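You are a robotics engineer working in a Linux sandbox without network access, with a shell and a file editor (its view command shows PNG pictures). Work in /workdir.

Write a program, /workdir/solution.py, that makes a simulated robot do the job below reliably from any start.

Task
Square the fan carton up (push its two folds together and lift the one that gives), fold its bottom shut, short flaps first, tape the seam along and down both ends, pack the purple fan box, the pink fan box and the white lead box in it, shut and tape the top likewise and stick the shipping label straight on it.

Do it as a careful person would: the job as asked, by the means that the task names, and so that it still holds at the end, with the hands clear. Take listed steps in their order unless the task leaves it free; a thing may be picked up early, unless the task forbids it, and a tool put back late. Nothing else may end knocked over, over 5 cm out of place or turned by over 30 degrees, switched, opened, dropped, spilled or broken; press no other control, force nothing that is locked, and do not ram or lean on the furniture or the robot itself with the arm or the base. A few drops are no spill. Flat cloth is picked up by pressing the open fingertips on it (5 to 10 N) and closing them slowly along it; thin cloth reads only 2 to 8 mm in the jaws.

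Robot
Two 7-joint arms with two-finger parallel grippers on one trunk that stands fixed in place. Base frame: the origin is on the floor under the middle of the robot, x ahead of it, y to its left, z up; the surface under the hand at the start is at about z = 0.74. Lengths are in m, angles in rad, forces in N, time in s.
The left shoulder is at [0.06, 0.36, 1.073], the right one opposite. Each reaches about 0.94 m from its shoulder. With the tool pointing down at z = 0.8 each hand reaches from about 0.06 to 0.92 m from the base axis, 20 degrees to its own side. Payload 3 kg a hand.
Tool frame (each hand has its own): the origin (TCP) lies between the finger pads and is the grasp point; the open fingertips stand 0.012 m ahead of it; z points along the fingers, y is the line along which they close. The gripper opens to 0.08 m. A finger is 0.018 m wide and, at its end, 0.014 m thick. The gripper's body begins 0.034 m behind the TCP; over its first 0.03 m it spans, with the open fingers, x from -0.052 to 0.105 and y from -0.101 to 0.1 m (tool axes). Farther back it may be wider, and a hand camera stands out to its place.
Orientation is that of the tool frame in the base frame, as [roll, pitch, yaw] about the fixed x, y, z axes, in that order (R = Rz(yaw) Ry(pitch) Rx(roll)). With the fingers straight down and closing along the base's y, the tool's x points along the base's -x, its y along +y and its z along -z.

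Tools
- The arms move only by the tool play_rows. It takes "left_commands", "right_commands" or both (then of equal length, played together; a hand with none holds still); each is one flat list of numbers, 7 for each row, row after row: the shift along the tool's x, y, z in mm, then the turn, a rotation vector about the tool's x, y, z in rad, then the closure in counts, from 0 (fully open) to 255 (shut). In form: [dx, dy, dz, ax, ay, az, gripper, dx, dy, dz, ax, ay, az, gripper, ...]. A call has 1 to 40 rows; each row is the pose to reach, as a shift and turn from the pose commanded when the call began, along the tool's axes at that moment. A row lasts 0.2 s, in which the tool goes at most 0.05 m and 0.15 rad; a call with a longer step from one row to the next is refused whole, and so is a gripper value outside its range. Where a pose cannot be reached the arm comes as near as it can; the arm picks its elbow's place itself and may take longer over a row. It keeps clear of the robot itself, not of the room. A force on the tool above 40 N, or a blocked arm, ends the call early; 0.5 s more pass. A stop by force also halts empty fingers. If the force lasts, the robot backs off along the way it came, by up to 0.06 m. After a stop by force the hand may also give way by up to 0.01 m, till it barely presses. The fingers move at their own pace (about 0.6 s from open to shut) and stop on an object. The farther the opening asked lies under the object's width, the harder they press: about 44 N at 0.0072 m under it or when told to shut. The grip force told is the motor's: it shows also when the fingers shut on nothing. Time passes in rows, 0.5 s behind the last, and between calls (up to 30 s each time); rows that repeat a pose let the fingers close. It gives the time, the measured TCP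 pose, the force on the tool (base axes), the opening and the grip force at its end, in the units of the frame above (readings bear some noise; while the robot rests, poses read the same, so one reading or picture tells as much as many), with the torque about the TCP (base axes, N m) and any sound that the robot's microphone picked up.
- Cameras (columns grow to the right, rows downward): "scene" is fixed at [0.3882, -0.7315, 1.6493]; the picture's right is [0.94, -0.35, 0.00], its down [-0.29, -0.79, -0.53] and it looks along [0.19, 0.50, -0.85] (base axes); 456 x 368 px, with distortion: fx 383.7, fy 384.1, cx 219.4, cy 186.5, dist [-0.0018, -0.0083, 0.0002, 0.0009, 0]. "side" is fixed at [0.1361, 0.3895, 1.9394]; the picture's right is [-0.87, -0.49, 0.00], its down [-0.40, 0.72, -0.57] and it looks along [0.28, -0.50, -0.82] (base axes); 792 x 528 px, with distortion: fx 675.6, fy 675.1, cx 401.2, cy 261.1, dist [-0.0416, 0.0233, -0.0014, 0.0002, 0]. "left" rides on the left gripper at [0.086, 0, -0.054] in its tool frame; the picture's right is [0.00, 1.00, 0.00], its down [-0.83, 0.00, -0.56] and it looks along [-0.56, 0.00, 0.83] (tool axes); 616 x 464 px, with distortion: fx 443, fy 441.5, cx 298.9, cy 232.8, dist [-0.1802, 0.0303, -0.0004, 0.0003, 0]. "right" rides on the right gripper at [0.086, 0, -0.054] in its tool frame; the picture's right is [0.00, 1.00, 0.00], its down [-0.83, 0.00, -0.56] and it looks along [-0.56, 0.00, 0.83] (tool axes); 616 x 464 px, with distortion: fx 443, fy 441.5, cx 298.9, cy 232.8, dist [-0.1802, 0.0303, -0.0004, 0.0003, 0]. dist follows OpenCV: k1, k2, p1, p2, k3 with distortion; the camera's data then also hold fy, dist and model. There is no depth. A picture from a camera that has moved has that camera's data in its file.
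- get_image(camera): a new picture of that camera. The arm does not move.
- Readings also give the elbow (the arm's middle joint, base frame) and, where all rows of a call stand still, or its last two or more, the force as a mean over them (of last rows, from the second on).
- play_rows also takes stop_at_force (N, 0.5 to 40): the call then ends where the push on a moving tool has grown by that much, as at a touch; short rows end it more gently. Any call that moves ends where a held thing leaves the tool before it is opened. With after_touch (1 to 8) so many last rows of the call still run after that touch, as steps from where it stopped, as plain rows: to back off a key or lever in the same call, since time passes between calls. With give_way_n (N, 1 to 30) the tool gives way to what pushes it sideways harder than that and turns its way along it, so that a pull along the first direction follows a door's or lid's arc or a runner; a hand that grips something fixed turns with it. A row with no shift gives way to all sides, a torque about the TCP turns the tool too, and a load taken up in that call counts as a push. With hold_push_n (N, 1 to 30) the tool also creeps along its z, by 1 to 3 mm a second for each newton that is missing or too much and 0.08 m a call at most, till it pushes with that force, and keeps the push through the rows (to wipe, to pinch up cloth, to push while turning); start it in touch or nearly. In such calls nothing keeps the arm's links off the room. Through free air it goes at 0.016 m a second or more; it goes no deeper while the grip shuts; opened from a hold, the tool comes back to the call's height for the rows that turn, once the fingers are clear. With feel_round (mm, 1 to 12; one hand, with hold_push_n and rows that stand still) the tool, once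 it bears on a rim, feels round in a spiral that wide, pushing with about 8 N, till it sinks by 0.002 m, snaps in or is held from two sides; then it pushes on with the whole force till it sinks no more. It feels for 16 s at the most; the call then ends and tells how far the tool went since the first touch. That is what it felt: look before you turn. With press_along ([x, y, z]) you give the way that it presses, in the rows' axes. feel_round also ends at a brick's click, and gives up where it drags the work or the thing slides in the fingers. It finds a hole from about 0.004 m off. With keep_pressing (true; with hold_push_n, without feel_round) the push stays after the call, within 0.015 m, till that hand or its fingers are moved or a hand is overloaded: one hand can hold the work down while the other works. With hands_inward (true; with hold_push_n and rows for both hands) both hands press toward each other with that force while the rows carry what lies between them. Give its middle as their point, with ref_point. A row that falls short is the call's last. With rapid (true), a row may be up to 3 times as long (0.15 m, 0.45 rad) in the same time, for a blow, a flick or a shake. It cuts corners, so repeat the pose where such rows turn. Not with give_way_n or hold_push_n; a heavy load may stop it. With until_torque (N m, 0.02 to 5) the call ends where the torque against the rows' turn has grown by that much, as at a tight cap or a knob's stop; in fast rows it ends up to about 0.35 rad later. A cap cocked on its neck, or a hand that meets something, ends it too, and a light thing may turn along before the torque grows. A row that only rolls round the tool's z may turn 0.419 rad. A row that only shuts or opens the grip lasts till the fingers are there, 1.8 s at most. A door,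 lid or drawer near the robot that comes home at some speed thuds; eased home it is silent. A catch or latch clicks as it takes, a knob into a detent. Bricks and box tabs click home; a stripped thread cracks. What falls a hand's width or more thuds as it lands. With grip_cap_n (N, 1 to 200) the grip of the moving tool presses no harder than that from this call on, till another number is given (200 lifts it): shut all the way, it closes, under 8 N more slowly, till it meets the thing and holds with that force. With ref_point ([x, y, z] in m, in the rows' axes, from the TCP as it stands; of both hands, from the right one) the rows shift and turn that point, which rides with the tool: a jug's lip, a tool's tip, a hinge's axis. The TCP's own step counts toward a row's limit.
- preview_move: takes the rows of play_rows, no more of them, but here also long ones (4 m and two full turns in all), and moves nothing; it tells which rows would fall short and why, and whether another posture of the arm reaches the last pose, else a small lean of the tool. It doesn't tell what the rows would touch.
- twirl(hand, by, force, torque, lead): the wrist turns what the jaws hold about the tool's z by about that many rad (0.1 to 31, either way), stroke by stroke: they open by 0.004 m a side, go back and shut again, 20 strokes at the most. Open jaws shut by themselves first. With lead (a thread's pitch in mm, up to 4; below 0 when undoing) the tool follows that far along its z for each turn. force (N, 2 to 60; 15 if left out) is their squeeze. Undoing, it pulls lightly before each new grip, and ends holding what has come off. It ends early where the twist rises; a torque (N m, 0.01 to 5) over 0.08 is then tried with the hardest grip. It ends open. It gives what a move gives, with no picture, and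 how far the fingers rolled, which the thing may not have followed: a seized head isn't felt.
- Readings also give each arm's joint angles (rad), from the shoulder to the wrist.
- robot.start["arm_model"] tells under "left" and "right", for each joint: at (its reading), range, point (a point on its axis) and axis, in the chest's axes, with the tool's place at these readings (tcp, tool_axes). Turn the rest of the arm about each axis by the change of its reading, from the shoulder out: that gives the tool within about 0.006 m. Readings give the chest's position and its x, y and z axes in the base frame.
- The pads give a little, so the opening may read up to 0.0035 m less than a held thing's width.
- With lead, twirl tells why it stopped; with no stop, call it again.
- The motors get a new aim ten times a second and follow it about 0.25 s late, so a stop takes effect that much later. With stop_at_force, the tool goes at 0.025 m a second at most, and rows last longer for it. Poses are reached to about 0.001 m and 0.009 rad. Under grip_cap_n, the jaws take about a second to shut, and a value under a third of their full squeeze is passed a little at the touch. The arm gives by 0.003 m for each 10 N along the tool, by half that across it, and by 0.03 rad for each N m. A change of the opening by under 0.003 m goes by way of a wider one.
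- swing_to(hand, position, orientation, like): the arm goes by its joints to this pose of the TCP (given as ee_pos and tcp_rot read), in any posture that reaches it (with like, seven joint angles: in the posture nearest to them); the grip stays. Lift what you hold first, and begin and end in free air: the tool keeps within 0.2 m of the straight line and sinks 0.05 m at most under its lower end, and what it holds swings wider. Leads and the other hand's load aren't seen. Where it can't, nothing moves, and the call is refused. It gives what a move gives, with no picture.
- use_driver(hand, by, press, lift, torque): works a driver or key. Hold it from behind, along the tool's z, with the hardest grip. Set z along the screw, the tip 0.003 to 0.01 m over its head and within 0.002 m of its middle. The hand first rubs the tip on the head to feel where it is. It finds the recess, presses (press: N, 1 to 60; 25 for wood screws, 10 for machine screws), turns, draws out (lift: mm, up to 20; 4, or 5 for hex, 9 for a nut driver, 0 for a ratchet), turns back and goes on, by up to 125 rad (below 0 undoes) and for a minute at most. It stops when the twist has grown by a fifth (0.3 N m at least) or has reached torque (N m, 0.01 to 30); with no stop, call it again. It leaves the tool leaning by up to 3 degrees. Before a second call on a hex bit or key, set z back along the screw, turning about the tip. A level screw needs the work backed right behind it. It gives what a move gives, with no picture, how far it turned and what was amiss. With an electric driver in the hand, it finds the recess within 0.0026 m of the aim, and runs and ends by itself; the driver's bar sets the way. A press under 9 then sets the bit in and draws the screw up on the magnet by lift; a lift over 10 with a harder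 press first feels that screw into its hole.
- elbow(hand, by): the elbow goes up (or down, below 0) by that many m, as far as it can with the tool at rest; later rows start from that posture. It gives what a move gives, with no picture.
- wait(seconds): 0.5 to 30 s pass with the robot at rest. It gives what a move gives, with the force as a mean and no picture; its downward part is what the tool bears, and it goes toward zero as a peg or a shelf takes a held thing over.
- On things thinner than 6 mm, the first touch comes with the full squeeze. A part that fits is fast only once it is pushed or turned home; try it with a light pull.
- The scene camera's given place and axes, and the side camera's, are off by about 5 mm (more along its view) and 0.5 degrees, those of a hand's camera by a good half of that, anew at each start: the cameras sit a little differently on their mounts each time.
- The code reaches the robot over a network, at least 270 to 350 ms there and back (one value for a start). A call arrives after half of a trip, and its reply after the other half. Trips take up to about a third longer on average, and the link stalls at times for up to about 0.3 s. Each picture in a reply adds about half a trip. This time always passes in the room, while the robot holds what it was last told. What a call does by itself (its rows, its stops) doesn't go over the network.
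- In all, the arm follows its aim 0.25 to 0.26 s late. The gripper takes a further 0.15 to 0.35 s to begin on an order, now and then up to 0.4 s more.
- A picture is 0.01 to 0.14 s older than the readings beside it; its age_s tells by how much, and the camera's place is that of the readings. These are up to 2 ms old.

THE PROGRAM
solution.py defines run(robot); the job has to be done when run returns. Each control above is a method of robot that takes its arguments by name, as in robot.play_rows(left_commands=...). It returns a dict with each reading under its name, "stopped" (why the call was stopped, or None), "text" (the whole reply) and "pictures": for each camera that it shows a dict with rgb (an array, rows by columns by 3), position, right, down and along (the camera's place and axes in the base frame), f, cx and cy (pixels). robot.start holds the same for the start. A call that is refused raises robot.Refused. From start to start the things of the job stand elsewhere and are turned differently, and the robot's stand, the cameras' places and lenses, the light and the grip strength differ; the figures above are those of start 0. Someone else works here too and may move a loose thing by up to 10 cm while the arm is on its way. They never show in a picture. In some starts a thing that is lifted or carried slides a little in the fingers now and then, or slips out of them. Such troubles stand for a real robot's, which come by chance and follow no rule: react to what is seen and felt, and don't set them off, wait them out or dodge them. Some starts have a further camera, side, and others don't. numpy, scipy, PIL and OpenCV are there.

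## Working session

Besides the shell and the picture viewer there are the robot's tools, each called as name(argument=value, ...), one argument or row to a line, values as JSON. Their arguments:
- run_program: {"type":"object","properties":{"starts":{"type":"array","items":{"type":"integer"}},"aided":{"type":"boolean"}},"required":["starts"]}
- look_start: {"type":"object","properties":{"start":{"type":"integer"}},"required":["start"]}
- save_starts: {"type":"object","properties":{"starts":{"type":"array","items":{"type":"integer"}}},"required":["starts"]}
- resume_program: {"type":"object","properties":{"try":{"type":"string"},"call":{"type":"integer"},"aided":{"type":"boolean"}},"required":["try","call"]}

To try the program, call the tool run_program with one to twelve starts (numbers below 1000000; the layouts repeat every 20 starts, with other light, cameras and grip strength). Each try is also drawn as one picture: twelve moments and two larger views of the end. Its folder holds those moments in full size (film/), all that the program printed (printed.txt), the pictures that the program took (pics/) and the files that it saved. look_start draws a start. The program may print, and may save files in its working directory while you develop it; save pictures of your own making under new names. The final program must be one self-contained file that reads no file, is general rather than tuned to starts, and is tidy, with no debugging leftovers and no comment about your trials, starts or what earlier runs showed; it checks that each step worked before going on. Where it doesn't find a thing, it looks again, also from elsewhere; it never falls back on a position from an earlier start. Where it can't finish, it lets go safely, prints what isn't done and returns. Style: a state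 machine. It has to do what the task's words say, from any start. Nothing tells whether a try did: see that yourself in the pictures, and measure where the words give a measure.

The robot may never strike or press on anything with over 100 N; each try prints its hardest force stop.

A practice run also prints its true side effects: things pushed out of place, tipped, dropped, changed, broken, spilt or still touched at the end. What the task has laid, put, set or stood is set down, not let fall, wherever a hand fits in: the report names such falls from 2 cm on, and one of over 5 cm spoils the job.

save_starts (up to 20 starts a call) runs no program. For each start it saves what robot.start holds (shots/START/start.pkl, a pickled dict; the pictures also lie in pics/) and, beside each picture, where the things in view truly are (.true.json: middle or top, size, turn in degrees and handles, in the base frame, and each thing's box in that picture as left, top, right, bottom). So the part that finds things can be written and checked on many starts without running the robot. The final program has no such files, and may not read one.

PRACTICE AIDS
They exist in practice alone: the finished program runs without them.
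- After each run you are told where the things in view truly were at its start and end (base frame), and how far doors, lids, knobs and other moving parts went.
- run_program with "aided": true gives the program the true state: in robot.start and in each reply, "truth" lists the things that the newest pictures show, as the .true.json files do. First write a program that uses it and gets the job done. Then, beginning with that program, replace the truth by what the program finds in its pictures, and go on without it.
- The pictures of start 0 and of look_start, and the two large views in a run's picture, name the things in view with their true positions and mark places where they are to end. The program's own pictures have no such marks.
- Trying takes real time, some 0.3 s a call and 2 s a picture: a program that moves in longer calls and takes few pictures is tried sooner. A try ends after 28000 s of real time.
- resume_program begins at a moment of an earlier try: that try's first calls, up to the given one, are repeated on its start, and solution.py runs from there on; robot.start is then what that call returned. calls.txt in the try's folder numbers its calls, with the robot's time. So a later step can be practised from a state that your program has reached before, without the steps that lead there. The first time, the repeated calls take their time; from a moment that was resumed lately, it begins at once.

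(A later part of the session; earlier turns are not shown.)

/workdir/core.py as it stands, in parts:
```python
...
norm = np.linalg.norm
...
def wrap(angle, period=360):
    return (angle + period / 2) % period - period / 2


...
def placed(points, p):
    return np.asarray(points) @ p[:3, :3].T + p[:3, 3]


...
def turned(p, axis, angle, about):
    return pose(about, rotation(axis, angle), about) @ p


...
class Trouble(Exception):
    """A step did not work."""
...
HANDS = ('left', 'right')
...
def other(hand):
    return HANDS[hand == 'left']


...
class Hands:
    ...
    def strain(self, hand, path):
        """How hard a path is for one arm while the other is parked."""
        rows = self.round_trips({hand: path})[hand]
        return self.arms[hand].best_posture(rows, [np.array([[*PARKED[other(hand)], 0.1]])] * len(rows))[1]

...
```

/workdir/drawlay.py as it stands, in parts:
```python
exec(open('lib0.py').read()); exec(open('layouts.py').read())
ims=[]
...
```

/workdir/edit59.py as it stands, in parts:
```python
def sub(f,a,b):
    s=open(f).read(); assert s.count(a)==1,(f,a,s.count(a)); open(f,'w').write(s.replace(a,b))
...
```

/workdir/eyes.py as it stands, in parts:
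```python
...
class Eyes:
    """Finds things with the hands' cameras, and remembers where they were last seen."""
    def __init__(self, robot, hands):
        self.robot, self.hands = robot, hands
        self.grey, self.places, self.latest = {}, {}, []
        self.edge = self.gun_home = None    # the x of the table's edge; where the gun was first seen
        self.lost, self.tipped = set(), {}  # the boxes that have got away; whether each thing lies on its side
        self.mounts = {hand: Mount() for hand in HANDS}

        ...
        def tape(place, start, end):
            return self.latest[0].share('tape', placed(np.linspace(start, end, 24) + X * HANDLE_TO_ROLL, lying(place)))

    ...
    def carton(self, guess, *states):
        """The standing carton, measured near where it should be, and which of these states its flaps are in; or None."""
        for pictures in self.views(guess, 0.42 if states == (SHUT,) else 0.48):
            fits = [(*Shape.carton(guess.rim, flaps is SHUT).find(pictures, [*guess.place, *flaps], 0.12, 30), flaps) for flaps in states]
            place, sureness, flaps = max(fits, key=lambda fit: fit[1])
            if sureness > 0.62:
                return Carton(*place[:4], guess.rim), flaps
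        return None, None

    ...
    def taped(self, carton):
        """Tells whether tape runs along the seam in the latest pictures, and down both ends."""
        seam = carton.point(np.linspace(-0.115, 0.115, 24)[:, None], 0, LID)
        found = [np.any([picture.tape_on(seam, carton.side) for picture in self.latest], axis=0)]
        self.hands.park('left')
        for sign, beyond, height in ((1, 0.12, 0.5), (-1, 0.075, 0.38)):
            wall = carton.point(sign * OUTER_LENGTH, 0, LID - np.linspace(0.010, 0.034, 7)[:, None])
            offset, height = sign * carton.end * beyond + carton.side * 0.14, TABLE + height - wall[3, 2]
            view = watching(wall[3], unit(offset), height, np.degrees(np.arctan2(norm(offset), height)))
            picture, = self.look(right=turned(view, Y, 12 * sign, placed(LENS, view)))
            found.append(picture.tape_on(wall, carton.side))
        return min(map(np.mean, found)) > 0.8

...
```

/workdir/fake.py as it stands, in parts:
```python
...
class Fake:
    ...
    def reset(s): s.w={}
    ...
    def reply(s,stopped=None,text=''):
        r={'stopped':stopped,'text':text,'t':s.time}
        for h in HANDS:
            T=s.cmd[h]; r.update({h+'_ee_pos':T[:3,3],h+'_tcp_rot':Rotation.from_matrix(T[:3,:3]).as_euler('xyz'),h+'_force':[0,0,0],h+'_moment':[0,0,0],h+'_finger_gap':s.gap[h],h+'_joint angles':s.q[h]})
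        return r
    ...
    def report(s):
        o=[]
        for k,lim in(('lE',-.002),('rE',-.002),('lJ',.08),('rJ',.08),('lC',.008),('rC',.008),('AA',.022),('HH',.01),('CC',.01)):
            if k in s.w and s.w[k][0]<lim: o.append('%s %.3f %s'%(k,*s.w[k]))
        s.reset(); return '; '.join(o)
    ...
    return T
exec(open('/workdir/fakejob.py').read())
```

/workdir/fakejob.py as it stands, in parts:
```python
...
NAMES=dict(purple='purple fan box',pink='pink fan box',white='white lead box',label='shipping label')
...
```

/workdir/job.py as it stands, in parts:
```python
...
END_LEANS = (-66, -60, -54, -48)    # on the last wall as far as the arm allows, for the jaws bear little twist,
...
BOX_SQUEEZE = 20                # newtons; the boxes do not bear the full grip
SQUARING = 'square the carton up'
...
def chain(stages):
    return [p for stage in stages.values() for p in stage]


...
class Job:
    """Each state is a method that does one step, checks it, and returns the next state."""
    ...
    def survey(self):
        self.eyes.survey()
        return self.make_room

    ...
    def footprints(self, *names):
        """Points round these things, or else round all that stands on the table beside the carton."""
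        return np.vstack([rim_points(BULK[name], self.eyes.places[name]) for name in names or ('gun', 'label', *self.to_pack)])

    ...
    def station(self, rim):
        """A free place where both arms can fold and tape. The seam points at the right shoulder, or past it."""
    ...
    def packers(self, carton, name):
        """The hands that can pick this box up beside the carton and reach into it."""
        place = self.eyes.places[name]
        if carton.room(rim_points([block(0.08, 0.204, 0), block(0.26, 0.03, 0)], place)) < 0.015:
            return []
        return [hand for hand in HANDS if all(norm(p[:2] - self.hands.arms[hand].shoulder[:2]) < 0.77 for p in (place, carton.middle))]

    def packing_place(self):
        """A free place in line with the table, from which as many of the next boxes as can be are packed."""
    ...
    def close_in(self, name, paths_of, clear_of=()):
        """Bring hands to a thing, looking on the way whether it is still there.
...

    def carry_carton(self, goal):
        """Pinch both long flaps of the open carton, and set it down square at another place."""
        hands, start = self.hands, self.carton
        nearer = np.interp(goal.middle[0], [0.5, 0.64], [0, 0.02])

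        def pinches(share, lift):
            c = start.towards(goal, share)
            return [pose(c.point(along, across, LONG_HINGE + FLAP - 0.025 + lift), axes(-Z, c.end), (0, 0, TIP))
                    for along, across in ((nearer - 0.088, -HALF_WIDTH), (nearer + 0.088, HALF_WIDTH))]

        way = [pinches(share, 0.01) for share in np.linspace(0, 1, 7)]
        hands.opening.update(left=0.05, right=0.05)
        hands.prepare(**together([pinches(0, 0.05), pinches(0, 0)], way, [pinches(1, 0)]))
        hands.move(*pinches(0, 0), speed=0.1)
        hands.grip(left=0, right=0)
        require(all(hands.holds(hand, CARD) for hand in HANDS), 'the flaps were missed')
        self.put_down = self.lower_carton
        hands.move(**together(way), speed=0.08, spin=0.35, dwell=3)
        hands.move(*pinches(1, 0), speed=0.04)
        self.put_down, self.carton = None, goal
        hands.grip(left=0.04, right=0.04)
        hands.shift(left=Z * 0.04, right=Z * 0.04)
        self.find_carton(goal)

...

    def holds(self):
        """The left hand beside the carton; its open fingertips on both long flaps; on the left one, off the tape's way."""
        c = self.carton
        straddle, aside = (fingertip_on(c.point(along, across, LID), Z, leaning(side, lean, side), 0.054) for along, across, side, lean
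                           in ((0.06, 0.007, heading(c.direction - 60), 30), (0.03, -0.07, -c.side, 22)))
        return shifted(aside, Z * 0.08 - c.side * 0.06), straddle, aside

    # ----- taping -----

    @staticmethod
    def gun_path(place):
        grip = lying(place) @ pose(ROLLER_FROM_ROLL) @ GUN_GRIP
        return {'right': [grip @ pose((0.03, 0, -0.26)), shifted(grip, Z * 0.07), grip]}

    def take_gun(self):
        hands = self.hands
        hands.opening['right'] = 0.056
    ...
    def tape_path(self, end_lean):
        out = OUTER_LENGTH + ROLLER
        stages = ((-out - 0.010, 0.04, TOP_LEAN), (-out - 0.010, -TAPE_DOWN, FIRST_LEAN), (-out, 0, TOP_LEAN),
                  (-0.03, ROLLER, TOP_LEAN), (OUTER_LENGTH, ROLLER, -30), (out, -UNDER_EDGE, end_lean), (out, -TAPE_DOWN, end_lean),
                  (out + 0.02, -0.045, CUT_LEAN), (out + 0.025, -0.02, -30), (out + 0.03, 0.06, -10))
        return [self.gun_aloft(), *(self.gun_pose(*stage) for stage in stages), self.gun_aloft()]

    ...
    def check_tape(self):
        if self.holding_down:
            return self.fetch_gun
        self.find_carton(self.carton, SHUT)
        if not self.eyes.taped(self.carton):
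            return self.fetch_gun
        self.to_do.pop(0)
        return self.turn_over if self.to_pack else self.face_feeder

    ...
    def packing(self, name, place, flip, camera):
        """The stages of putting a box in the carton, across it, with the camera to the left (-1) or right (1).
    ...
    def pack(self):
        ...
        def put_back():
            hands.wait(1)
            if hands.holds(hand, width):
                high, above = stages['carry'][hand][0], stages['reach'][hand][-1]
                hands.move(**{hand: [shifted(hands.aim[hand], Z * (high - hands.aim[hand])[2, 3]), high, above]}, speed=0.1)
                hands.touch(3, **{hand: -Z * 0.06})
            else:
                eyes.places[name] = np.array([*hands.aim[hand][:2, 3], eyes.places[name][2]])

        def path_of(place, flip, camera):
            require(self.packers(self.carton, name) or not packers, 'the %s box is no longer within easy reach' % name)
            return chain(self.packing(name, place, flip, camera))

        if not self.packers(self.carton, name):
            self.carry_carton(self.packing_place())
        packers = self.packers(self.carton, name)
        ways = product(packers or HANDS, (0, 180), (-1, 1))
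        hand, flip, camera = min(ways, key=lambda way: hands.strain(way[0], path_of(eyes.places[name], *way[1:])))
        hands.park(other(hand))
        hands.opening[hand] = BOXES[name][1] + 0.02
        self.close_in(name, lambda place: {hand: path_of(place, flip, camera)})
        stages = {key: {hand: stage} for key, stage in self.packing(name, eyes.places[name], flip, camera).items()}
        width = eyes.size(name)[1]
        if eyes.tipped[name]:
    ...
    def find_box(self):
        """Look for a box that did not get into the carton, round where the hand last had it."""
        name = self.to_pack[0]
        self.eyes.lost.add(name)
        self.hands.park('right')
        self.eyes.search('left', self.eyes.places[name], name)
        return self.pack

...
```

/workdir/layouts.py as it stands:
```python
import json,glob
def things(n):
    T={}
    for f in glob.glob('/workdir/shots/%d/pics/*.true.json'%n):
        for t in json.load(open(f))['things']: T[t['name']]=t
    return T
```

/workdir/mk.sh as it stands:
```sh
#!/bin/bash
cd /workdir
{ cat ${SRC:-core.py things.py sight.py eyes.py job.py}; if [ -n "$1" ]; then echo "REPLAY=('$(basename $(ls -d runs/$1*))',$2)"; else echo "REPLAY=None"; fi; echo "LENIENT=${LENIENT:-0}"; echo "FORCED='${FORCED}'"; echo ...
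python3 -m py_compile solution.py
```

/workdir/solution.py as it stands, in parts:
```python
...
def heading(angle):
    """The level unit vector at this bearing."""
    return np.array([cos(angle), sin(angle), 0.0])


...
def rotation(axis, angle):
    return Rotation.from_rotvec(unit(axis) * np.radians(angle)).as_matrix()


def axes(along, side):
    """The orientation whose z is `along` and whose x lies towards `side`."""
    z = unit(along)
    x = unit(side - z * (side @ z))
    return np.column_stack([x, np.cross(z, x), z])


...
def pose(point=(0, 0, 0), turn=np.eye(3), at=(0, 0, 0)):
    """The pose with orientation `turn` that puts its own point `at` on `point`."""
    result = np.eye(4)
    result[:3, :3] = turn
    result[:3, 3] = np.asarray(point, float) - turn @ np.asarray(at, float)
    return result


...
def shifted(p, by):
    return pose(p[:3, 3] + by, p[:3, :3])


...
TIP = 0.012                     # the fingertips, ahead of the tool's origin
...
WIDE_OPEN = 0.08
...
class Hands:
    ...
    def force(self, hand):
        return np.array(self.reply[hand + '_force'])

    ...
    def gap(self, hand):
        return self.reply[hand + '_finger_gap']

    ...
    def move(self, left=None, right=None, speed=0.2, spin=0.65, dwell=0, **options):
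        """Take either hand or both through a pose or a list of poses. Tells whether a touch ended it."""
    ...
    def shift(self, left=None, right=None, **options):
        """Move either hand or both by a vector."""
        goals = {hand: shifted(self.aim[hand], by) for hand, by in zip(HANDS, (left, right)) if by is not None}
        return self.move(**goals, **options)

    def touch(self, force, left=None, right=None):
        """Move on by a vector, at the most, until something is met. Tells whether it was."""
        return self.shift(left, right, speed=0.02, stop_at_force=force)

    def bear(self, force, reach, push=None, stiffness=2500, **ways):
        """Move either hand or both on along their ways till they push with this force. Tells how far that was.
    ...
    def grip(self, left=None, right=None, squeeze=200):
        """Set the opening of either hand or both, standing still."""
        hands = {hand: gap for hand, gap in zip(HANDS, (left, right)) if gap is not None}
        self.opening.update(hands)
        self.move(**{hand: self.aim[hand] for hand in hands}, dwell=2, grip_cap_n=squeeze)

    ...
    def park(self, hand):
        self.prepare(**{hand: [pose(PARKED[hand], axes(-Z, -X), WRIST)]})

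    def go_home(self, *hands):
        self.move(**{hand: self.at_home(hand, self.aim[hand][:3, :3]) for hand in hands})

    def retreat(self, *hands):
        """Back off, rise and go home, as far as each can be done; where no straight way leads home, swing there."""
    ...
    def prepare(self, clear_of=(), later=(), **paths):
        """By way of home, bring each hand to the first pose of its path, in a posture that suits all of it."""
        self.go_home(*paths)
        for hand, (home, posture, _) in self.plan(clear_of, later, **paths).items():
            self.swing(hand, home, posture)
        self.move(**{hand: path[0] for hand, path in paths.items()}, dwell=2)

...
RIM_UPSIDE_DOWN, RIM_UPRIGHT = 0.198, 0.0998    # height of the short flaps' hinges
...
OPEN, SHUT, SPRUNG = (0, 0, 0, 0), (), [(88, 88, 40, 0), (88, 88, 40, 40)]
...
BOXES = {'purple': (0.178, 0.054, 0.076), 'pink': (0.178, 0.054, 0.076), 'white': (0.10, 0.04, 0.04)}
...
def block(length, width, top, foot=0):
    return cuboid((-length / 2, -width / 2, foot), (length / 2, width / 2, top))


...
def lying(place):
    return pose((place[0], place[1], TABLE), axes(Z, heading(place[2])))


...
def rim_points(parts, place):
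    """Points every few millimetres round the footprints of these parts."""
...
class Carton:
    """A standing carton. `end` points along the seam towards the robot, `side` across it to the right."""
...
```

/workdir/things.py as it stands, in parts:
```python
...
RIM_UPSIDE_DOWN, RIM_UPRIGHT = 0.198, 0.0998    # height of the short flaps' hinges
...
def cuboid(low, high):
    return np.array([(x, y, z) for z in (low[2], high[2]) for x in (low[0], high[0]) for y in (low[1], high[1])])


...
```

```bash
cd /workdir && cat > edit62.py <<'EOF'
from edit59 import sub
sub('eyes.py',"""        self.hands.park('left')
        for sign, beyond""","""        self.hands.park('left')
        self.hands.opening['right'] = WIDE_OPEN     # so that the fingers hide nothing
        for sign, beyond""")
sub('eyes.py',"""            if sureness > 0.62:
                return Carton(*place[:4], guess.rim), flaps""","""            if sureness > 0.62:
                self.flap_leans = place[4:]
                return Carton(*place[:4], guess.rim), flaps""")
sub('eyes.py',"""        self.grey, self.places, self.latest = {}, {}, []""","""        self.grey, self.places, self.latest, self.flap_leans = {}, {}, [], OPEN""")
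sub('job.py',"""    def carry_carton(self, goal):""","""    def carry_carton(self, goal, opening=0.05):""")
sub('job.py',"""        hands.opening.update(left=0.05, right=0.05)
""","""        hands.opening.update(left=opening, right=opening)
""")
sub('job.py',"""        if not self.packers(self.carton, name):
            self.carry_carton(self.packing_place())
""","""        if not self.packers(self.carton, name) or max(eyes.flap_leans) > 5:
            self.carry_carton(self.packing_place(), WIDE_OPEN)      # which also straightens its flaps
""")
sub('job.py',"""                high, above = stages['carry'][hand][0], stages['reach'][hand][-1]
                hands.move(**{hand: [shifted(hands.aim[hand], Z * (high - hands.aim[hand])[2, 3]), high, above]}, speed=0.1)
""","""                way_down = {hand: [stages['carry'][hand][0], stages['reach'][hand][-1]]}
                hands.retreat(hand)
                hands.prepare(**way_down)
                hands.move(**way_down, speed=0.1)
""")
sub('job.py',"""    # ----- taping -----
""","""    def hold_down(self):
        \"\"\"Bring the left hand back on the shut flaps, for another length of tape.\"\"\"
        hands = self.hands
        beside, straddle, aside = self.holds()
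        hands.opening['left'] = WIDE_OPEN
        hands.go_home('right')
        hands.prepare(left=[shifted(straddle, Z * 0.03)], later=[straddle, aside, beside], clear_of=self.tape_path(END_LEANS[-1])[1:-1])
        hands.move(left=shifted(straddle, Z * 0.003), speed=0.04, dwell=2)
        hands.bear(13, 0.017, left=-Z)
        self.holding_down = True
        return self.fetch_gun

    # ----- taping -----
""")
sub('job.py',"""        if not self.eyes.taped(self.carton):
            return self.fetch_gun""","""        if not self.eyes.taped(self.carton):
            return self.hold_down""")
EOF
python3 edit62.py
cat > topple.py <<'EOF'
def topple_side(j,name):
    pl=j.eyes.places[name]; l,w,h=BOXES[name]
    pts=j.footprints('gun','label',*[n for n in j.to_pack if n!=name])
    if j.to_do[0]!=SQUARING: pts=np.vstack([pts,rim_points([block(.25,.24,0)],j.carton.place[:3])])
    else: pts=np.vstack([pts,rim_points([block(.44,.3,0)],j.eyes.places['flat'])])
    a,b=((pts-pl[:2])@lying(pl)[:2,:2]).T; b=b[abs(a)<l/2+.005]
    return max((min([.3,*(s*b)[s*b>0]])-w/2,s) for s in (-1,1))
def topple(j,name,s):
    hands=j.hands; l,w,h=BOXES[name]
    def path(pl):
        f=heading(pl[2]+90)*s; piv=lying(pl)[:3,3]+f*w/2; R=axes(-Z,f)
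        at=lambda a,r: pose(piv+rotation(np.cross(Z,f),a)@(Z*r-f*.005),R,(-.009,0,TIP))
        return {'left':[at(0,h)@pose((0.03,0,-.25)),at(0,h+.04),at(0,h+.006)]+[at(a,h-.002) for a in range(0,49,8)]+[shifted(at(48,h),f*.02+Z*.06),shifted(at(48,h),Z*.2)]}
    hands.park('right'); hands.opening['left']=0.07
    p=j.close_in(name,path)['left']; hands.grip(left=0)
    hands.move(left=p[2:-1],speed=.04); hands.move(left=p[-1])
EOF
cat topple.py > exp_tipa.py; cat >> exp_tipa.py <<'EOF'
def experiment(robot):
    j=Job(robot); hands,eyes=j.hands,j.eyes; eyes.survey(); name='purple'; hand='left'
    room,s=topple_side(j,name); print(room,s); topple(j,name,s)
    j.carton=Carton(.5,-.3,180,90,RIM_UPRIGHT)
    for flip in (0,180):
        j.find_box(); print('found',eyes.places[name],eyes.tipped[name])
        hands.opening[hand]=.074
        j.close_in(name,lambda pl:{hand:chain(j.packing(name,pl,flip,1))[:7]}); print('close',eyes.places[name],eyes.tipped[name])
        st=j.packing(name,eyes.places[name],flip,1); hands.grip(left=.08)
        if st['nudge']: print(hands.move(left=st['nudge'],speed=.025,spin=.3,stop_at_force=8),hands.force(hand))
        print(hands.move(left=st['pick'],speed=.025,stop_at_force=8),hands.force(hand))
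        hands.grip(left=0,squeeze=BOX_SQUEEZE); print(hands.gap(hand),hands.reply['left_grasp_force'])
        hands.shift(left=Z*.1,speed=.15,dwell=3); print(hands.gap(hand),hands.force(hand)); robot.get_image(camera='scene')
        hands.shift(left=-Z*.08); hands.touch(3,left=-Z*.03); print((hands.aim[hand]-st['pick'][0])[2,3]); hands.grip(left=.08); hands.shift(left=Z*.1)
EOF
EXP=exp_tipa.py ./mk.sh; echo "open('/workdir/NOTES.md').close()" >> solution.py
```

```text
(no output)
```

run_program(
  starts=[444,443],
)

```text
start 444: the program crashed; ended at 44 s after 23 calls; force stops 1, the hardest at 40 N; side effects: pk lilac is still touched; picture: runs/062_start444/film.png
truly, at the start (base frame, m): fan carton middle [0.448, -0.12, 0.742], turned -90.0 degrees; purple fan box middle [0.404, 0.074, 0.778], turned -90.0 degrees; fan carton inside top [0.403, -0.12, 0.843], turned -90.0 degrees; pink fan box middle [0.361, 0.295, 0.778], turned -160.0 degrees; white lead box middle [0.529, 0.243, 0.76], turned -3.0 degrees; shipping label middle [0.568, 0.11, 0.815], turned -90.0 degrees; leaflet middle [0.787, -0.24, 0.873], turned -90.0 degrees; fan carton back top flap middle [0.549, -0.32, 0.753], turned to 0.0 degrees (shut 90.0, open 0.0); fan carton back wall middle [0.448, -0.32, 0.753], turned to 178.0 degrees (shut 90.0, open 0.0); fan carton front top flap middle [0.549, -0.12, 0.742], turned to 0.0 degrees (shut 90.0, open 0.0); fan carton left top flap middle [0.545, -0.1, 0.749], turned to 0.0 degrees (shut 90.0, open 0.0); red scrap tray middle [0.548, 0.425, 0.755], turned -90.0 degrees; fan carton left wall middle [0.448, -0.1, 0.749], turned to 2.0 degrees (shut 90.0, open 0.0); new impeller middle [0.423, 0.465, 0.752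], turned -90.0 degrees; fan carton back bottom flap middle [0.347, -0.32, 0.753], turned to 0.0 degrees (shut 90.0, open 0.0); label feeder middle [0.594, 0.11, 0.777], turned -90.0 degrees
truly, at the end (base frame, m): fan carton middle [0.448, -0.12, 0.742], turned -90.0 degrees; purple fan box middle [0.404, 0.074, 0.778], turned -90.0 degrees; fan carton inside top [0.403, -0.12, 0.843], turned -90.0 degrees; pink fan box middle [0.361, 0.295, 0.778], turned -160.0 degrees; white lead box middle [0.529, 0.243, 0.76], turned -3.0 degrees; shipping label middle [0.568, 0.11, 0.815], turned -90.0 degrees; label feeder middle [0.594, 0.11, 0.777], turned -90.0 degrees; fan carton left wall middle [0.448, -0.1, 0.749], turned to 2.0 degrees (shut 90.0, open 0.0); fan carton left bottom flap middle [0.351, -0.1, 0.749], turned to 0.0 degrees (shut 90.0, open 0.0); fan carton front bottom flap middle [0.347, -0.12, 0.742], turned to 0.0 degrees (shut 90.0, open 0.0); fan carton left top flap middle [0.545, -0.1, 0.749], turned to 0.0 degrees (shut 90.0, open 0.0); fan carton front top flap middle [0.549, -0.12, 0.742], turned to 0.0 degrees (shut 90.0, open 0.0); red scrap tray middle [0.548, 0.425, 0.755], turned -90.0 degrees; new impeller middle [0.423, 0.465, 0.752], turned -90.0 degrees; fan carton back wall middle [0.448, -0.32, 0.753], turned to 178.0 degrees (shut 90.0, open 0.0); fan carton back bottom flap middle [0.347, -0.32, 0.753], turned to 0.0 degrees (shut 90.0, open 0.0)
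truly, parts that move: fan carton back top flap turns from 90 (shut) to 0 (open) degrees: 0 at the start, 0 to 0 on the way, 0 at the end; fan carton back wall turns from 90 (shut) to 0 (open) degrees: 178 at the start, 178 to 178 on the way, 178 at the end; fan carton front top flap turns from 90 (shut) to 0 (open) degrees: 0 at the start, 0 to 0 on the way, 0 at the end; fan carton left top flap turns from 90 (shut) to 0 (open) degrees: 0 at the start, 0 to 0 on the way, 0 at the end; fan carton left wall turns from 90 (shut) to 0 (open) degrees: 2 at the start, 2 to 2 on the way, 2 at the end; fan carton back bottom flap turns from 90 (shut) to 0 (open) degrees: 0 at the start, 0 to 0 on the way, 0 at the end; fan carton right bottom flap turns from 90 (shut) to 0 (open) degrees: -0 at the start, -0 to -0 on the way, -0 at the end; fan carton right wall turns from 90 (shut) to 0 (open) degrees: 2 at the start, 2 to 2 on the way, 2 at the end
#12 0.10386263536158455 -1
Traceback (most recent call last):
  File "solution.py", line 2020, in run
    if EXPERIMENT: return experiment(px)
                          ~~~~~~~~~~^^^^
  File "solution.py", line 1930, in experiment
    room,s=topple_side(j,name); print(room,s); topple(j,name,s)
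                                               ~~~~~~^^^^^^^^^^
  File "solution.py", line 1927, in topple
    hands.move(left=p[2:-1],speed=.04); hands.move(left=p[-1])
    ~~~~~~~~~~^^^^^^^^^^^^^^^^^^^^^^^^
  File "solution.py", line 269, in move
    if self._play({hand: row[first:first + 40] for hand, row in zip(goals, rows)}, options):
       ~~~~~~~~~~^^^^^^^^^^^^^^^^^^^^^^^^^^^^^^^^^^^^^^^^^^^^^^^^^^^^^^^^^^^^^^^^^^^^^^^^^^
  File "solution.py", line 294, in _play
    raise Trouble('a move was cut short: %s' % (stopped or 'out of reach'))
<run_path>.Trouble: a move was cut short: stopped in row 8 (left hand): the force on the tool passed its limit at 40 N (the readings are from after the stop); the commanded pose is now the measured one

start 443: the program ran to its end; ended at 146 s after 68 calls; force stops 0; side effects: none; picture: runs/062_start443/film.png
truly, at the start (base frame, m): fan carton middle [0.481, -0.304, 0.742], turned -78.0 degrees; purple fan box middle [0.434, -0.041, 0.778], turned -99.0 degrees; fan carton inside top [0.438, -0.314, 0.843], turned -78.0 degrees; pink fan box middle [0.426, 0.122, 0.778], turned -111.0 degrees; white lead box middle [0.53, -0.129, 0.76], turned 94.0 degrees; shipping label middle [0.602, -0.013, 0.815], turned -91.0 degrees; fan carton left bottom flap middle [0.382, -0.306, 0.749], turned to 0.0 degrees (shut 90.0, open 0.0); fan carton front bottom flap middle [0.382, -0.326, 0.742], turned to 0.0 degrees (shut 90.0, open 0.0); fan carton left wall middle [0.477, -0.285, 0.749], turned to 2.0 degrees (shut 90.0, open 0.0); fan carton back bottom flap middle [0.425, -0.521, 0.753], turned to 0.0 degrees (shut 90.0, open 0.0); fan carton back wall middle [0.524, -0.5, 0.753], turned to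 178.0 degrees (shut 90.0, open 0.0); fan carton left top flap middle [0.572, -0.264, 0.749], turned to 0.0 degrees (shut 90.0, open 0.0); fan carton front top flap middle [0.58, -0.283, 0.742], turned to 0.0 degrees (shut 90.0, open 0.0); label feeder middle [0.628, -0.014, 0.777], turned -91.0 degrees; fan carton back top flap middle [0.623, -0.478, 0.753], turned to 0.0 degrees (shut 90.0, open 0.0); red tape gun middle [0.508, -0.68, 0.769], turned -5.0 degrees
truly, at the end (base frame, m): fan carton middle [0.481, -0.304, 0.742], turned -78.0 degrees; purple fan box middle [0.435, -0.043, 0.778], turned -99.0 degrees; fan carton inside top [0.438, -0.314, 0.843], turned -78.0 degrees; pink fan box middle [0.426, 0.122, 0.778], turned -111.0 degrees; white lead box middle [0.53, -0.129, 0.76], turned 94.0 degrees; shipping label middle [0.602, -0.013, 0.815], turned -91.0 degrees; label feeder middle [0.628, -0.014, 0.777], turned -91.0 degrees; fan carton left wall middle [0.477, -0.285, 0.749], turned to 2.0 degrees (shut 90.0, open 0.0); fan carton left bottom flap middle [0.382, -0.306, 0.749], turned to 0.0 degrees (shut 90.0, open 0.0); fan carton left top flap middle [0.572, -0.264, 0.749], turned to 0.0 degrees (shut 90.0, open 0.0); fan carton front bottom flap middle [0.382, -0.326, 0.742], turned to 0.0 degrees (shut 90.0, open 0.0); fan carton front top flap middle [0.58, -0.283, 0.742], turned to 0.0 degrees (shut 90.0, open 0.0); new impeller middle [0.473, 0.315, 0.752], turned -90.0 degrees; red scrap tray middle [0.598, 0.275, 0.755], turned -90.0 degrees; fan carton back bottom flap middle [0.425, -0.521, 0.753], turned to 0.0 degrees (shut 90.0, open 0.0)
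truly, parts that move: fan carton left bottom flap turns from 90 (shut) to 0 (open) degrees: 0 at the start, 0 to 0 on the way, 0 at the end; fan carton front bottom flap turns from 90 (shut) to 0 (open) degrees: 0 at the start, 0 to 0 on the way, 0 at the end; fan carton left wall turns from 90 (shut) to 0 (open) degrees: 2 at the start, 2 to 2 on the way, 2 at the end; fan carton back bottom flap turns from 90 (shut) to 0 (open) degrees: 0 at the start, 0 to 0 on the way, 0 at the end; fan carton back wall turns from 90 (shut) to 0 (open) degrees: 178 at the start, 178 to 178 on the way, 178 at the end; fan carton left top flap turns from 90 (shut) to 0 (open) degrees: 0 at the start, 0 to 0 on the way, 0 at the end; fan carton front top flap turns from 90 (shut) to 0 (open) degrees: 0 at the start, 0 to 0 on the way, 0 at the end; fan carton back top flap turns from 90 (shut) to 0 (open) degrees: 0 at the start, 0 to 0 on the way, 0 at the end
#12 0.08795655487476065 -1
#31 found [  0.4359  -0.0422 170.9039] False
#37 close [  0.4365  -0.0415 171.119 ] False
#39 False [ 0.2 -0.2  0.2]
#40 0.053 16.8
#41 0.053 [-0.6 -0.3 -2.7]
#44 9.999999999998899e-05
#53 found [  0.4373  -0.0432 170.8217] False
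#59 close [  0.434   -0.0423 170.9814] False
#61 False [-0.4 -0.5  0.4]
#62 0.0526 20.6
#63 0.0526 [-0.2  0.1 -1.5]
#66 0.00029999999999996696
```

```bash
cd /workdir && export OMP_NUM_THREADS=1 OPENBLAS_NUM_THREADS=1 && cat > topple.py <<'EOF'
def topple(j,name):
    hands=j.hands; l,w,h=BOXES[name]; pl=j.eyes.places[name]
    pts=j.footprints('gun','label',*[n for n in j.to_pack if n!=name])
    if j.to_do[0]!=SQUARING: pts=np.vstack([pts]+[rim_points([block(.25*k,.26*k,0)],j.carton.place[:3]) for k in (1,.6,.3)])
    else: pts=np.vstack([pts]+[rim_points([block(.44*k,.3*k,0)],j.eyes.places['flat']) for k in (1,.7,.4)])
    pts=pts[::2]
    def room(q):
        a,b=((pts-q[:2])@lying(q)[:2,:2]).T
        d=min(np.maximum(abs(a)-l/2,abs(b-.04)-.085).min(),np.maximum(abs(a)-.05,abs(b-.13)-.08).min())
        x=placed(cuboid((-l/2,-.03,0),(l/2,.11,0)),lying(q))
        return min(d,x[:,0].min()-j.eyes.edge+.02,j.eyes.edge+.4-x[:,0].max(),j.eyes.places['pink'][1]+.07-x[:,1].max(),.015)-.02*norm((q-pl)[:2])
    def path(pl,q,flip):
        grip=lambda p: pose(lying(p)[:3,3]+Z*(h-.012),axes(-Z,heading(p[2]+flip)),(0,0,TIP))
        a=grip(np.array([*pl[:2],q[2]+wrap(pl[2]-q[2],180)])); g=grip(q); f=heading(q[2]+90); piv=lying(q)[:3,3]+f*w/2
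        tip=[shifted(turned(g,np.cross(Z,f),t,piv),Z*.001) for t in (0,15,30,46)]; out=tip[-1]@pose(-Z*.04)
        return [a@pose((.07,0,-.25)),shifted(a,Z*.05),a,shifted(a,Z*.1),shifted(g,Z*.1),*tip,out,shifted(out,Z*.12),shifted(g,Z*.22)]
    Q=sorted((np.array([j.eyes.edge+dx,pl[1]+dy,a]) for dx in (.09,.12,.15,.2) for dy in np.arange(-.24,.21,.03) for a in range(0,360,30)),key=room)[::-1]
    for q,hand,flip in ((q,hand,flip) for q in Q[:12] for hand in HANDS for flip in (0,180)):
        if hands.strain(hand,path(pl,q,flip))<1: break
    else: return print('no topple')
    print('topple',name,hand,q,room(q).round(3))
    hands.park(other(hand)); hands.opening[hand]=0.074
    p=j.close_in(name,lambda pl:{hand:path(pl,q,flip)})[hand]
    hands.move(**{hand:p[2]},speed=.05); hands.grip(**{hand:0},squeeze=BOX_SQUEEZE)
    hands.move(**{hand:p[3:-3]},speed=.08,spin=.5); hands.grip(**{hand:.08}); hands.move(**{hand:p[-3:]},speed=.1)
    j.eyes.places[name]=np.array([*q[:2],pl[2]])
EOF
cat topple.py > exp_tip.py; cat >> exp_tip.py <<'EOF'
def experiment(robot):
    k=int(abs(robot.start['pictures']['left']['f'])*1000+abs(robot.start['right_ee_pos'][0])*10000)%4
    todo=[['purple'],['pink'],['purple','pink'],['pink']][k]; print(todo)
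    _pack=Job.pack
    def pack(s):
        if s.to_pack[0] in todo:
            todo.remove(s.to_pack[0]); topple(s,s.to_pack[0]); raise Trouble('toppled')
        return _pack(s)
    Job.pack=pack
    _fb=Job.find_box
    def find_box(s):
        r=_fb(s); n=s.to_pack[0]; print('   found',n,s.eyes.places[n],s.eyes.tipped[n])
        if k==3: s.eyes.flap_leans=[6]
        return r
    Job.find_box=find_box
    _cb=Job.check_box
    def check_box(s):
        r=_cb(s)
        if r==s.square: s.to_do=[]; return None
        return r
    Job.check_box=check_box
    _t=Eyes.taped; once=[k==0]
    def taped(s,c):
        r=_t(s,c) and not once[0]; once[0]=False; return r
    Eyes.taped=taped
    globals()['TRIES']=4
    _run(robot)
EOF
cat > t_top.py <<'EOF'
import sys; src=open('fake.py').read().replace("exec(open('/workdir/fakejob.py').read())","exec(open('/workdir/fakejob.py').read().split('if __name__')[0])"); exec(src); exec(open('topple.py').read())
for n in map(int,sys.argv[1:]):
    r=Fake(n); j=r.job=Job(r); table_edge=lambda p:r.T['edge']-.006; j.survey(); j.to_do.pop(0); j.carton=j.station(RIM_UPSIDE_DOWN); j.carton=j.packing_place(); r.open=True; r.reset()
    for name in ('purple','pink'):
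        r.obs.pop(NAMES[name]); print(n,end=' '); topple(j,name); print('    ',r.report()); j.to_pack.pop(0)
EOF
timeout 250 python3 t_top.py 0 2 3 4 | cut -c1-200 & timeout 250 python3 t_top.py 5 6 7 8 9 | cut -c1-200; wait
```

```text
0 topple purple left [ 0.44 -0.04 30.  ] -0.023
     
0 topple pink left [0.5  0.03 0.  ] 0.013
     
2 topple purple left [ 0.49  0.06 90.  ] -0.001
     
2 topple pink left [  0.55   0.26 180.  ] 0.015
     
3 topple purple right [ 0.43 -0.07 60.  ] 0.014
     
3 topple pink left [  0.43   0.12 180.  ] 0.015
     
4 topple purple left [ 0.4   0.07 90.  ] 0.015
     
4 topple pink right [  0.37   0.29 180.  ] 0.015
     
5 topple purple left [ 0.45  0.12 90.  ] -0.002
     
5 topple pink right [  0.34   0.19 270.  ] 0.014
     
6 topple purple right [ 0.44  0.2  90.  ] -0.012
     AA 0.013 l:sh/l7
6 topple pink left [0.5  0.21 0.  ] 0.013
     
7 topple purple right [ 0.45  0.22 90.  ] -0.029
     rC 0.008 pink:h24; AA 0.008 l:sh/l7
7 topple pink right [ 0.37  0.24 90.  ] 0.014
     AA -0.031 l:h/l7~; HH -0.062 r18/body~
8 topple purple left [  0.37   0.22 150.  ] 0.003
     
8 topple pink right [ 0.45  0.2  90.  ] 0.014
     AA 0.021 l:sh/l7
9 topple purple left [ 0.43  0.1  90.  ] -0.002
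     
9 topple pink left [ 0.54  0.11 90.  ] 0.014
     
```

```bash
cd /workdir && python3 - <<'EOF'
exec(open('layouts.py').read())
from edit59 import sub
T={k:things(n)['purple fan box']['centre'][:2] for k,n in enumerate((2,3,4,5,8,9))}
sub('exp_tip.py',"""    k=int(abs(robot.start['pictures']['left']['f'])*1000+abs(robot.start['right_ee_pos'][0])*10000)%4
    todo=[['purple'],['pink'],['purple','pink'],['pink']][k]; print(todo)
""","""    todo=[]; k=None; once=[False]; _sv=Job.survey
    def survey(s):
        nonlocal k
        r=_sv(s)
        if k is None:
            k=[0,2,0,1,3,1][norm(np.array(%s)-s.eyes.places['purple'][:2],axis=1).argmin()]
            todo.extend([['purple'],['pink'],['purple','pink'],['pink']][k]); once[0]=k==0
        return r
    Job.survey=survey
"""%[list(v) for v in T.values()])
sub('exp_tip.py',"_t=Eyes.taped; once=[k==0]","_t=Eyes.taped")
EOF
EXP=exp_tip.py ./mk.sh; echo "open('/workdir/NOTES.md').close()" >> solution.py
```

```text
(no output)
```

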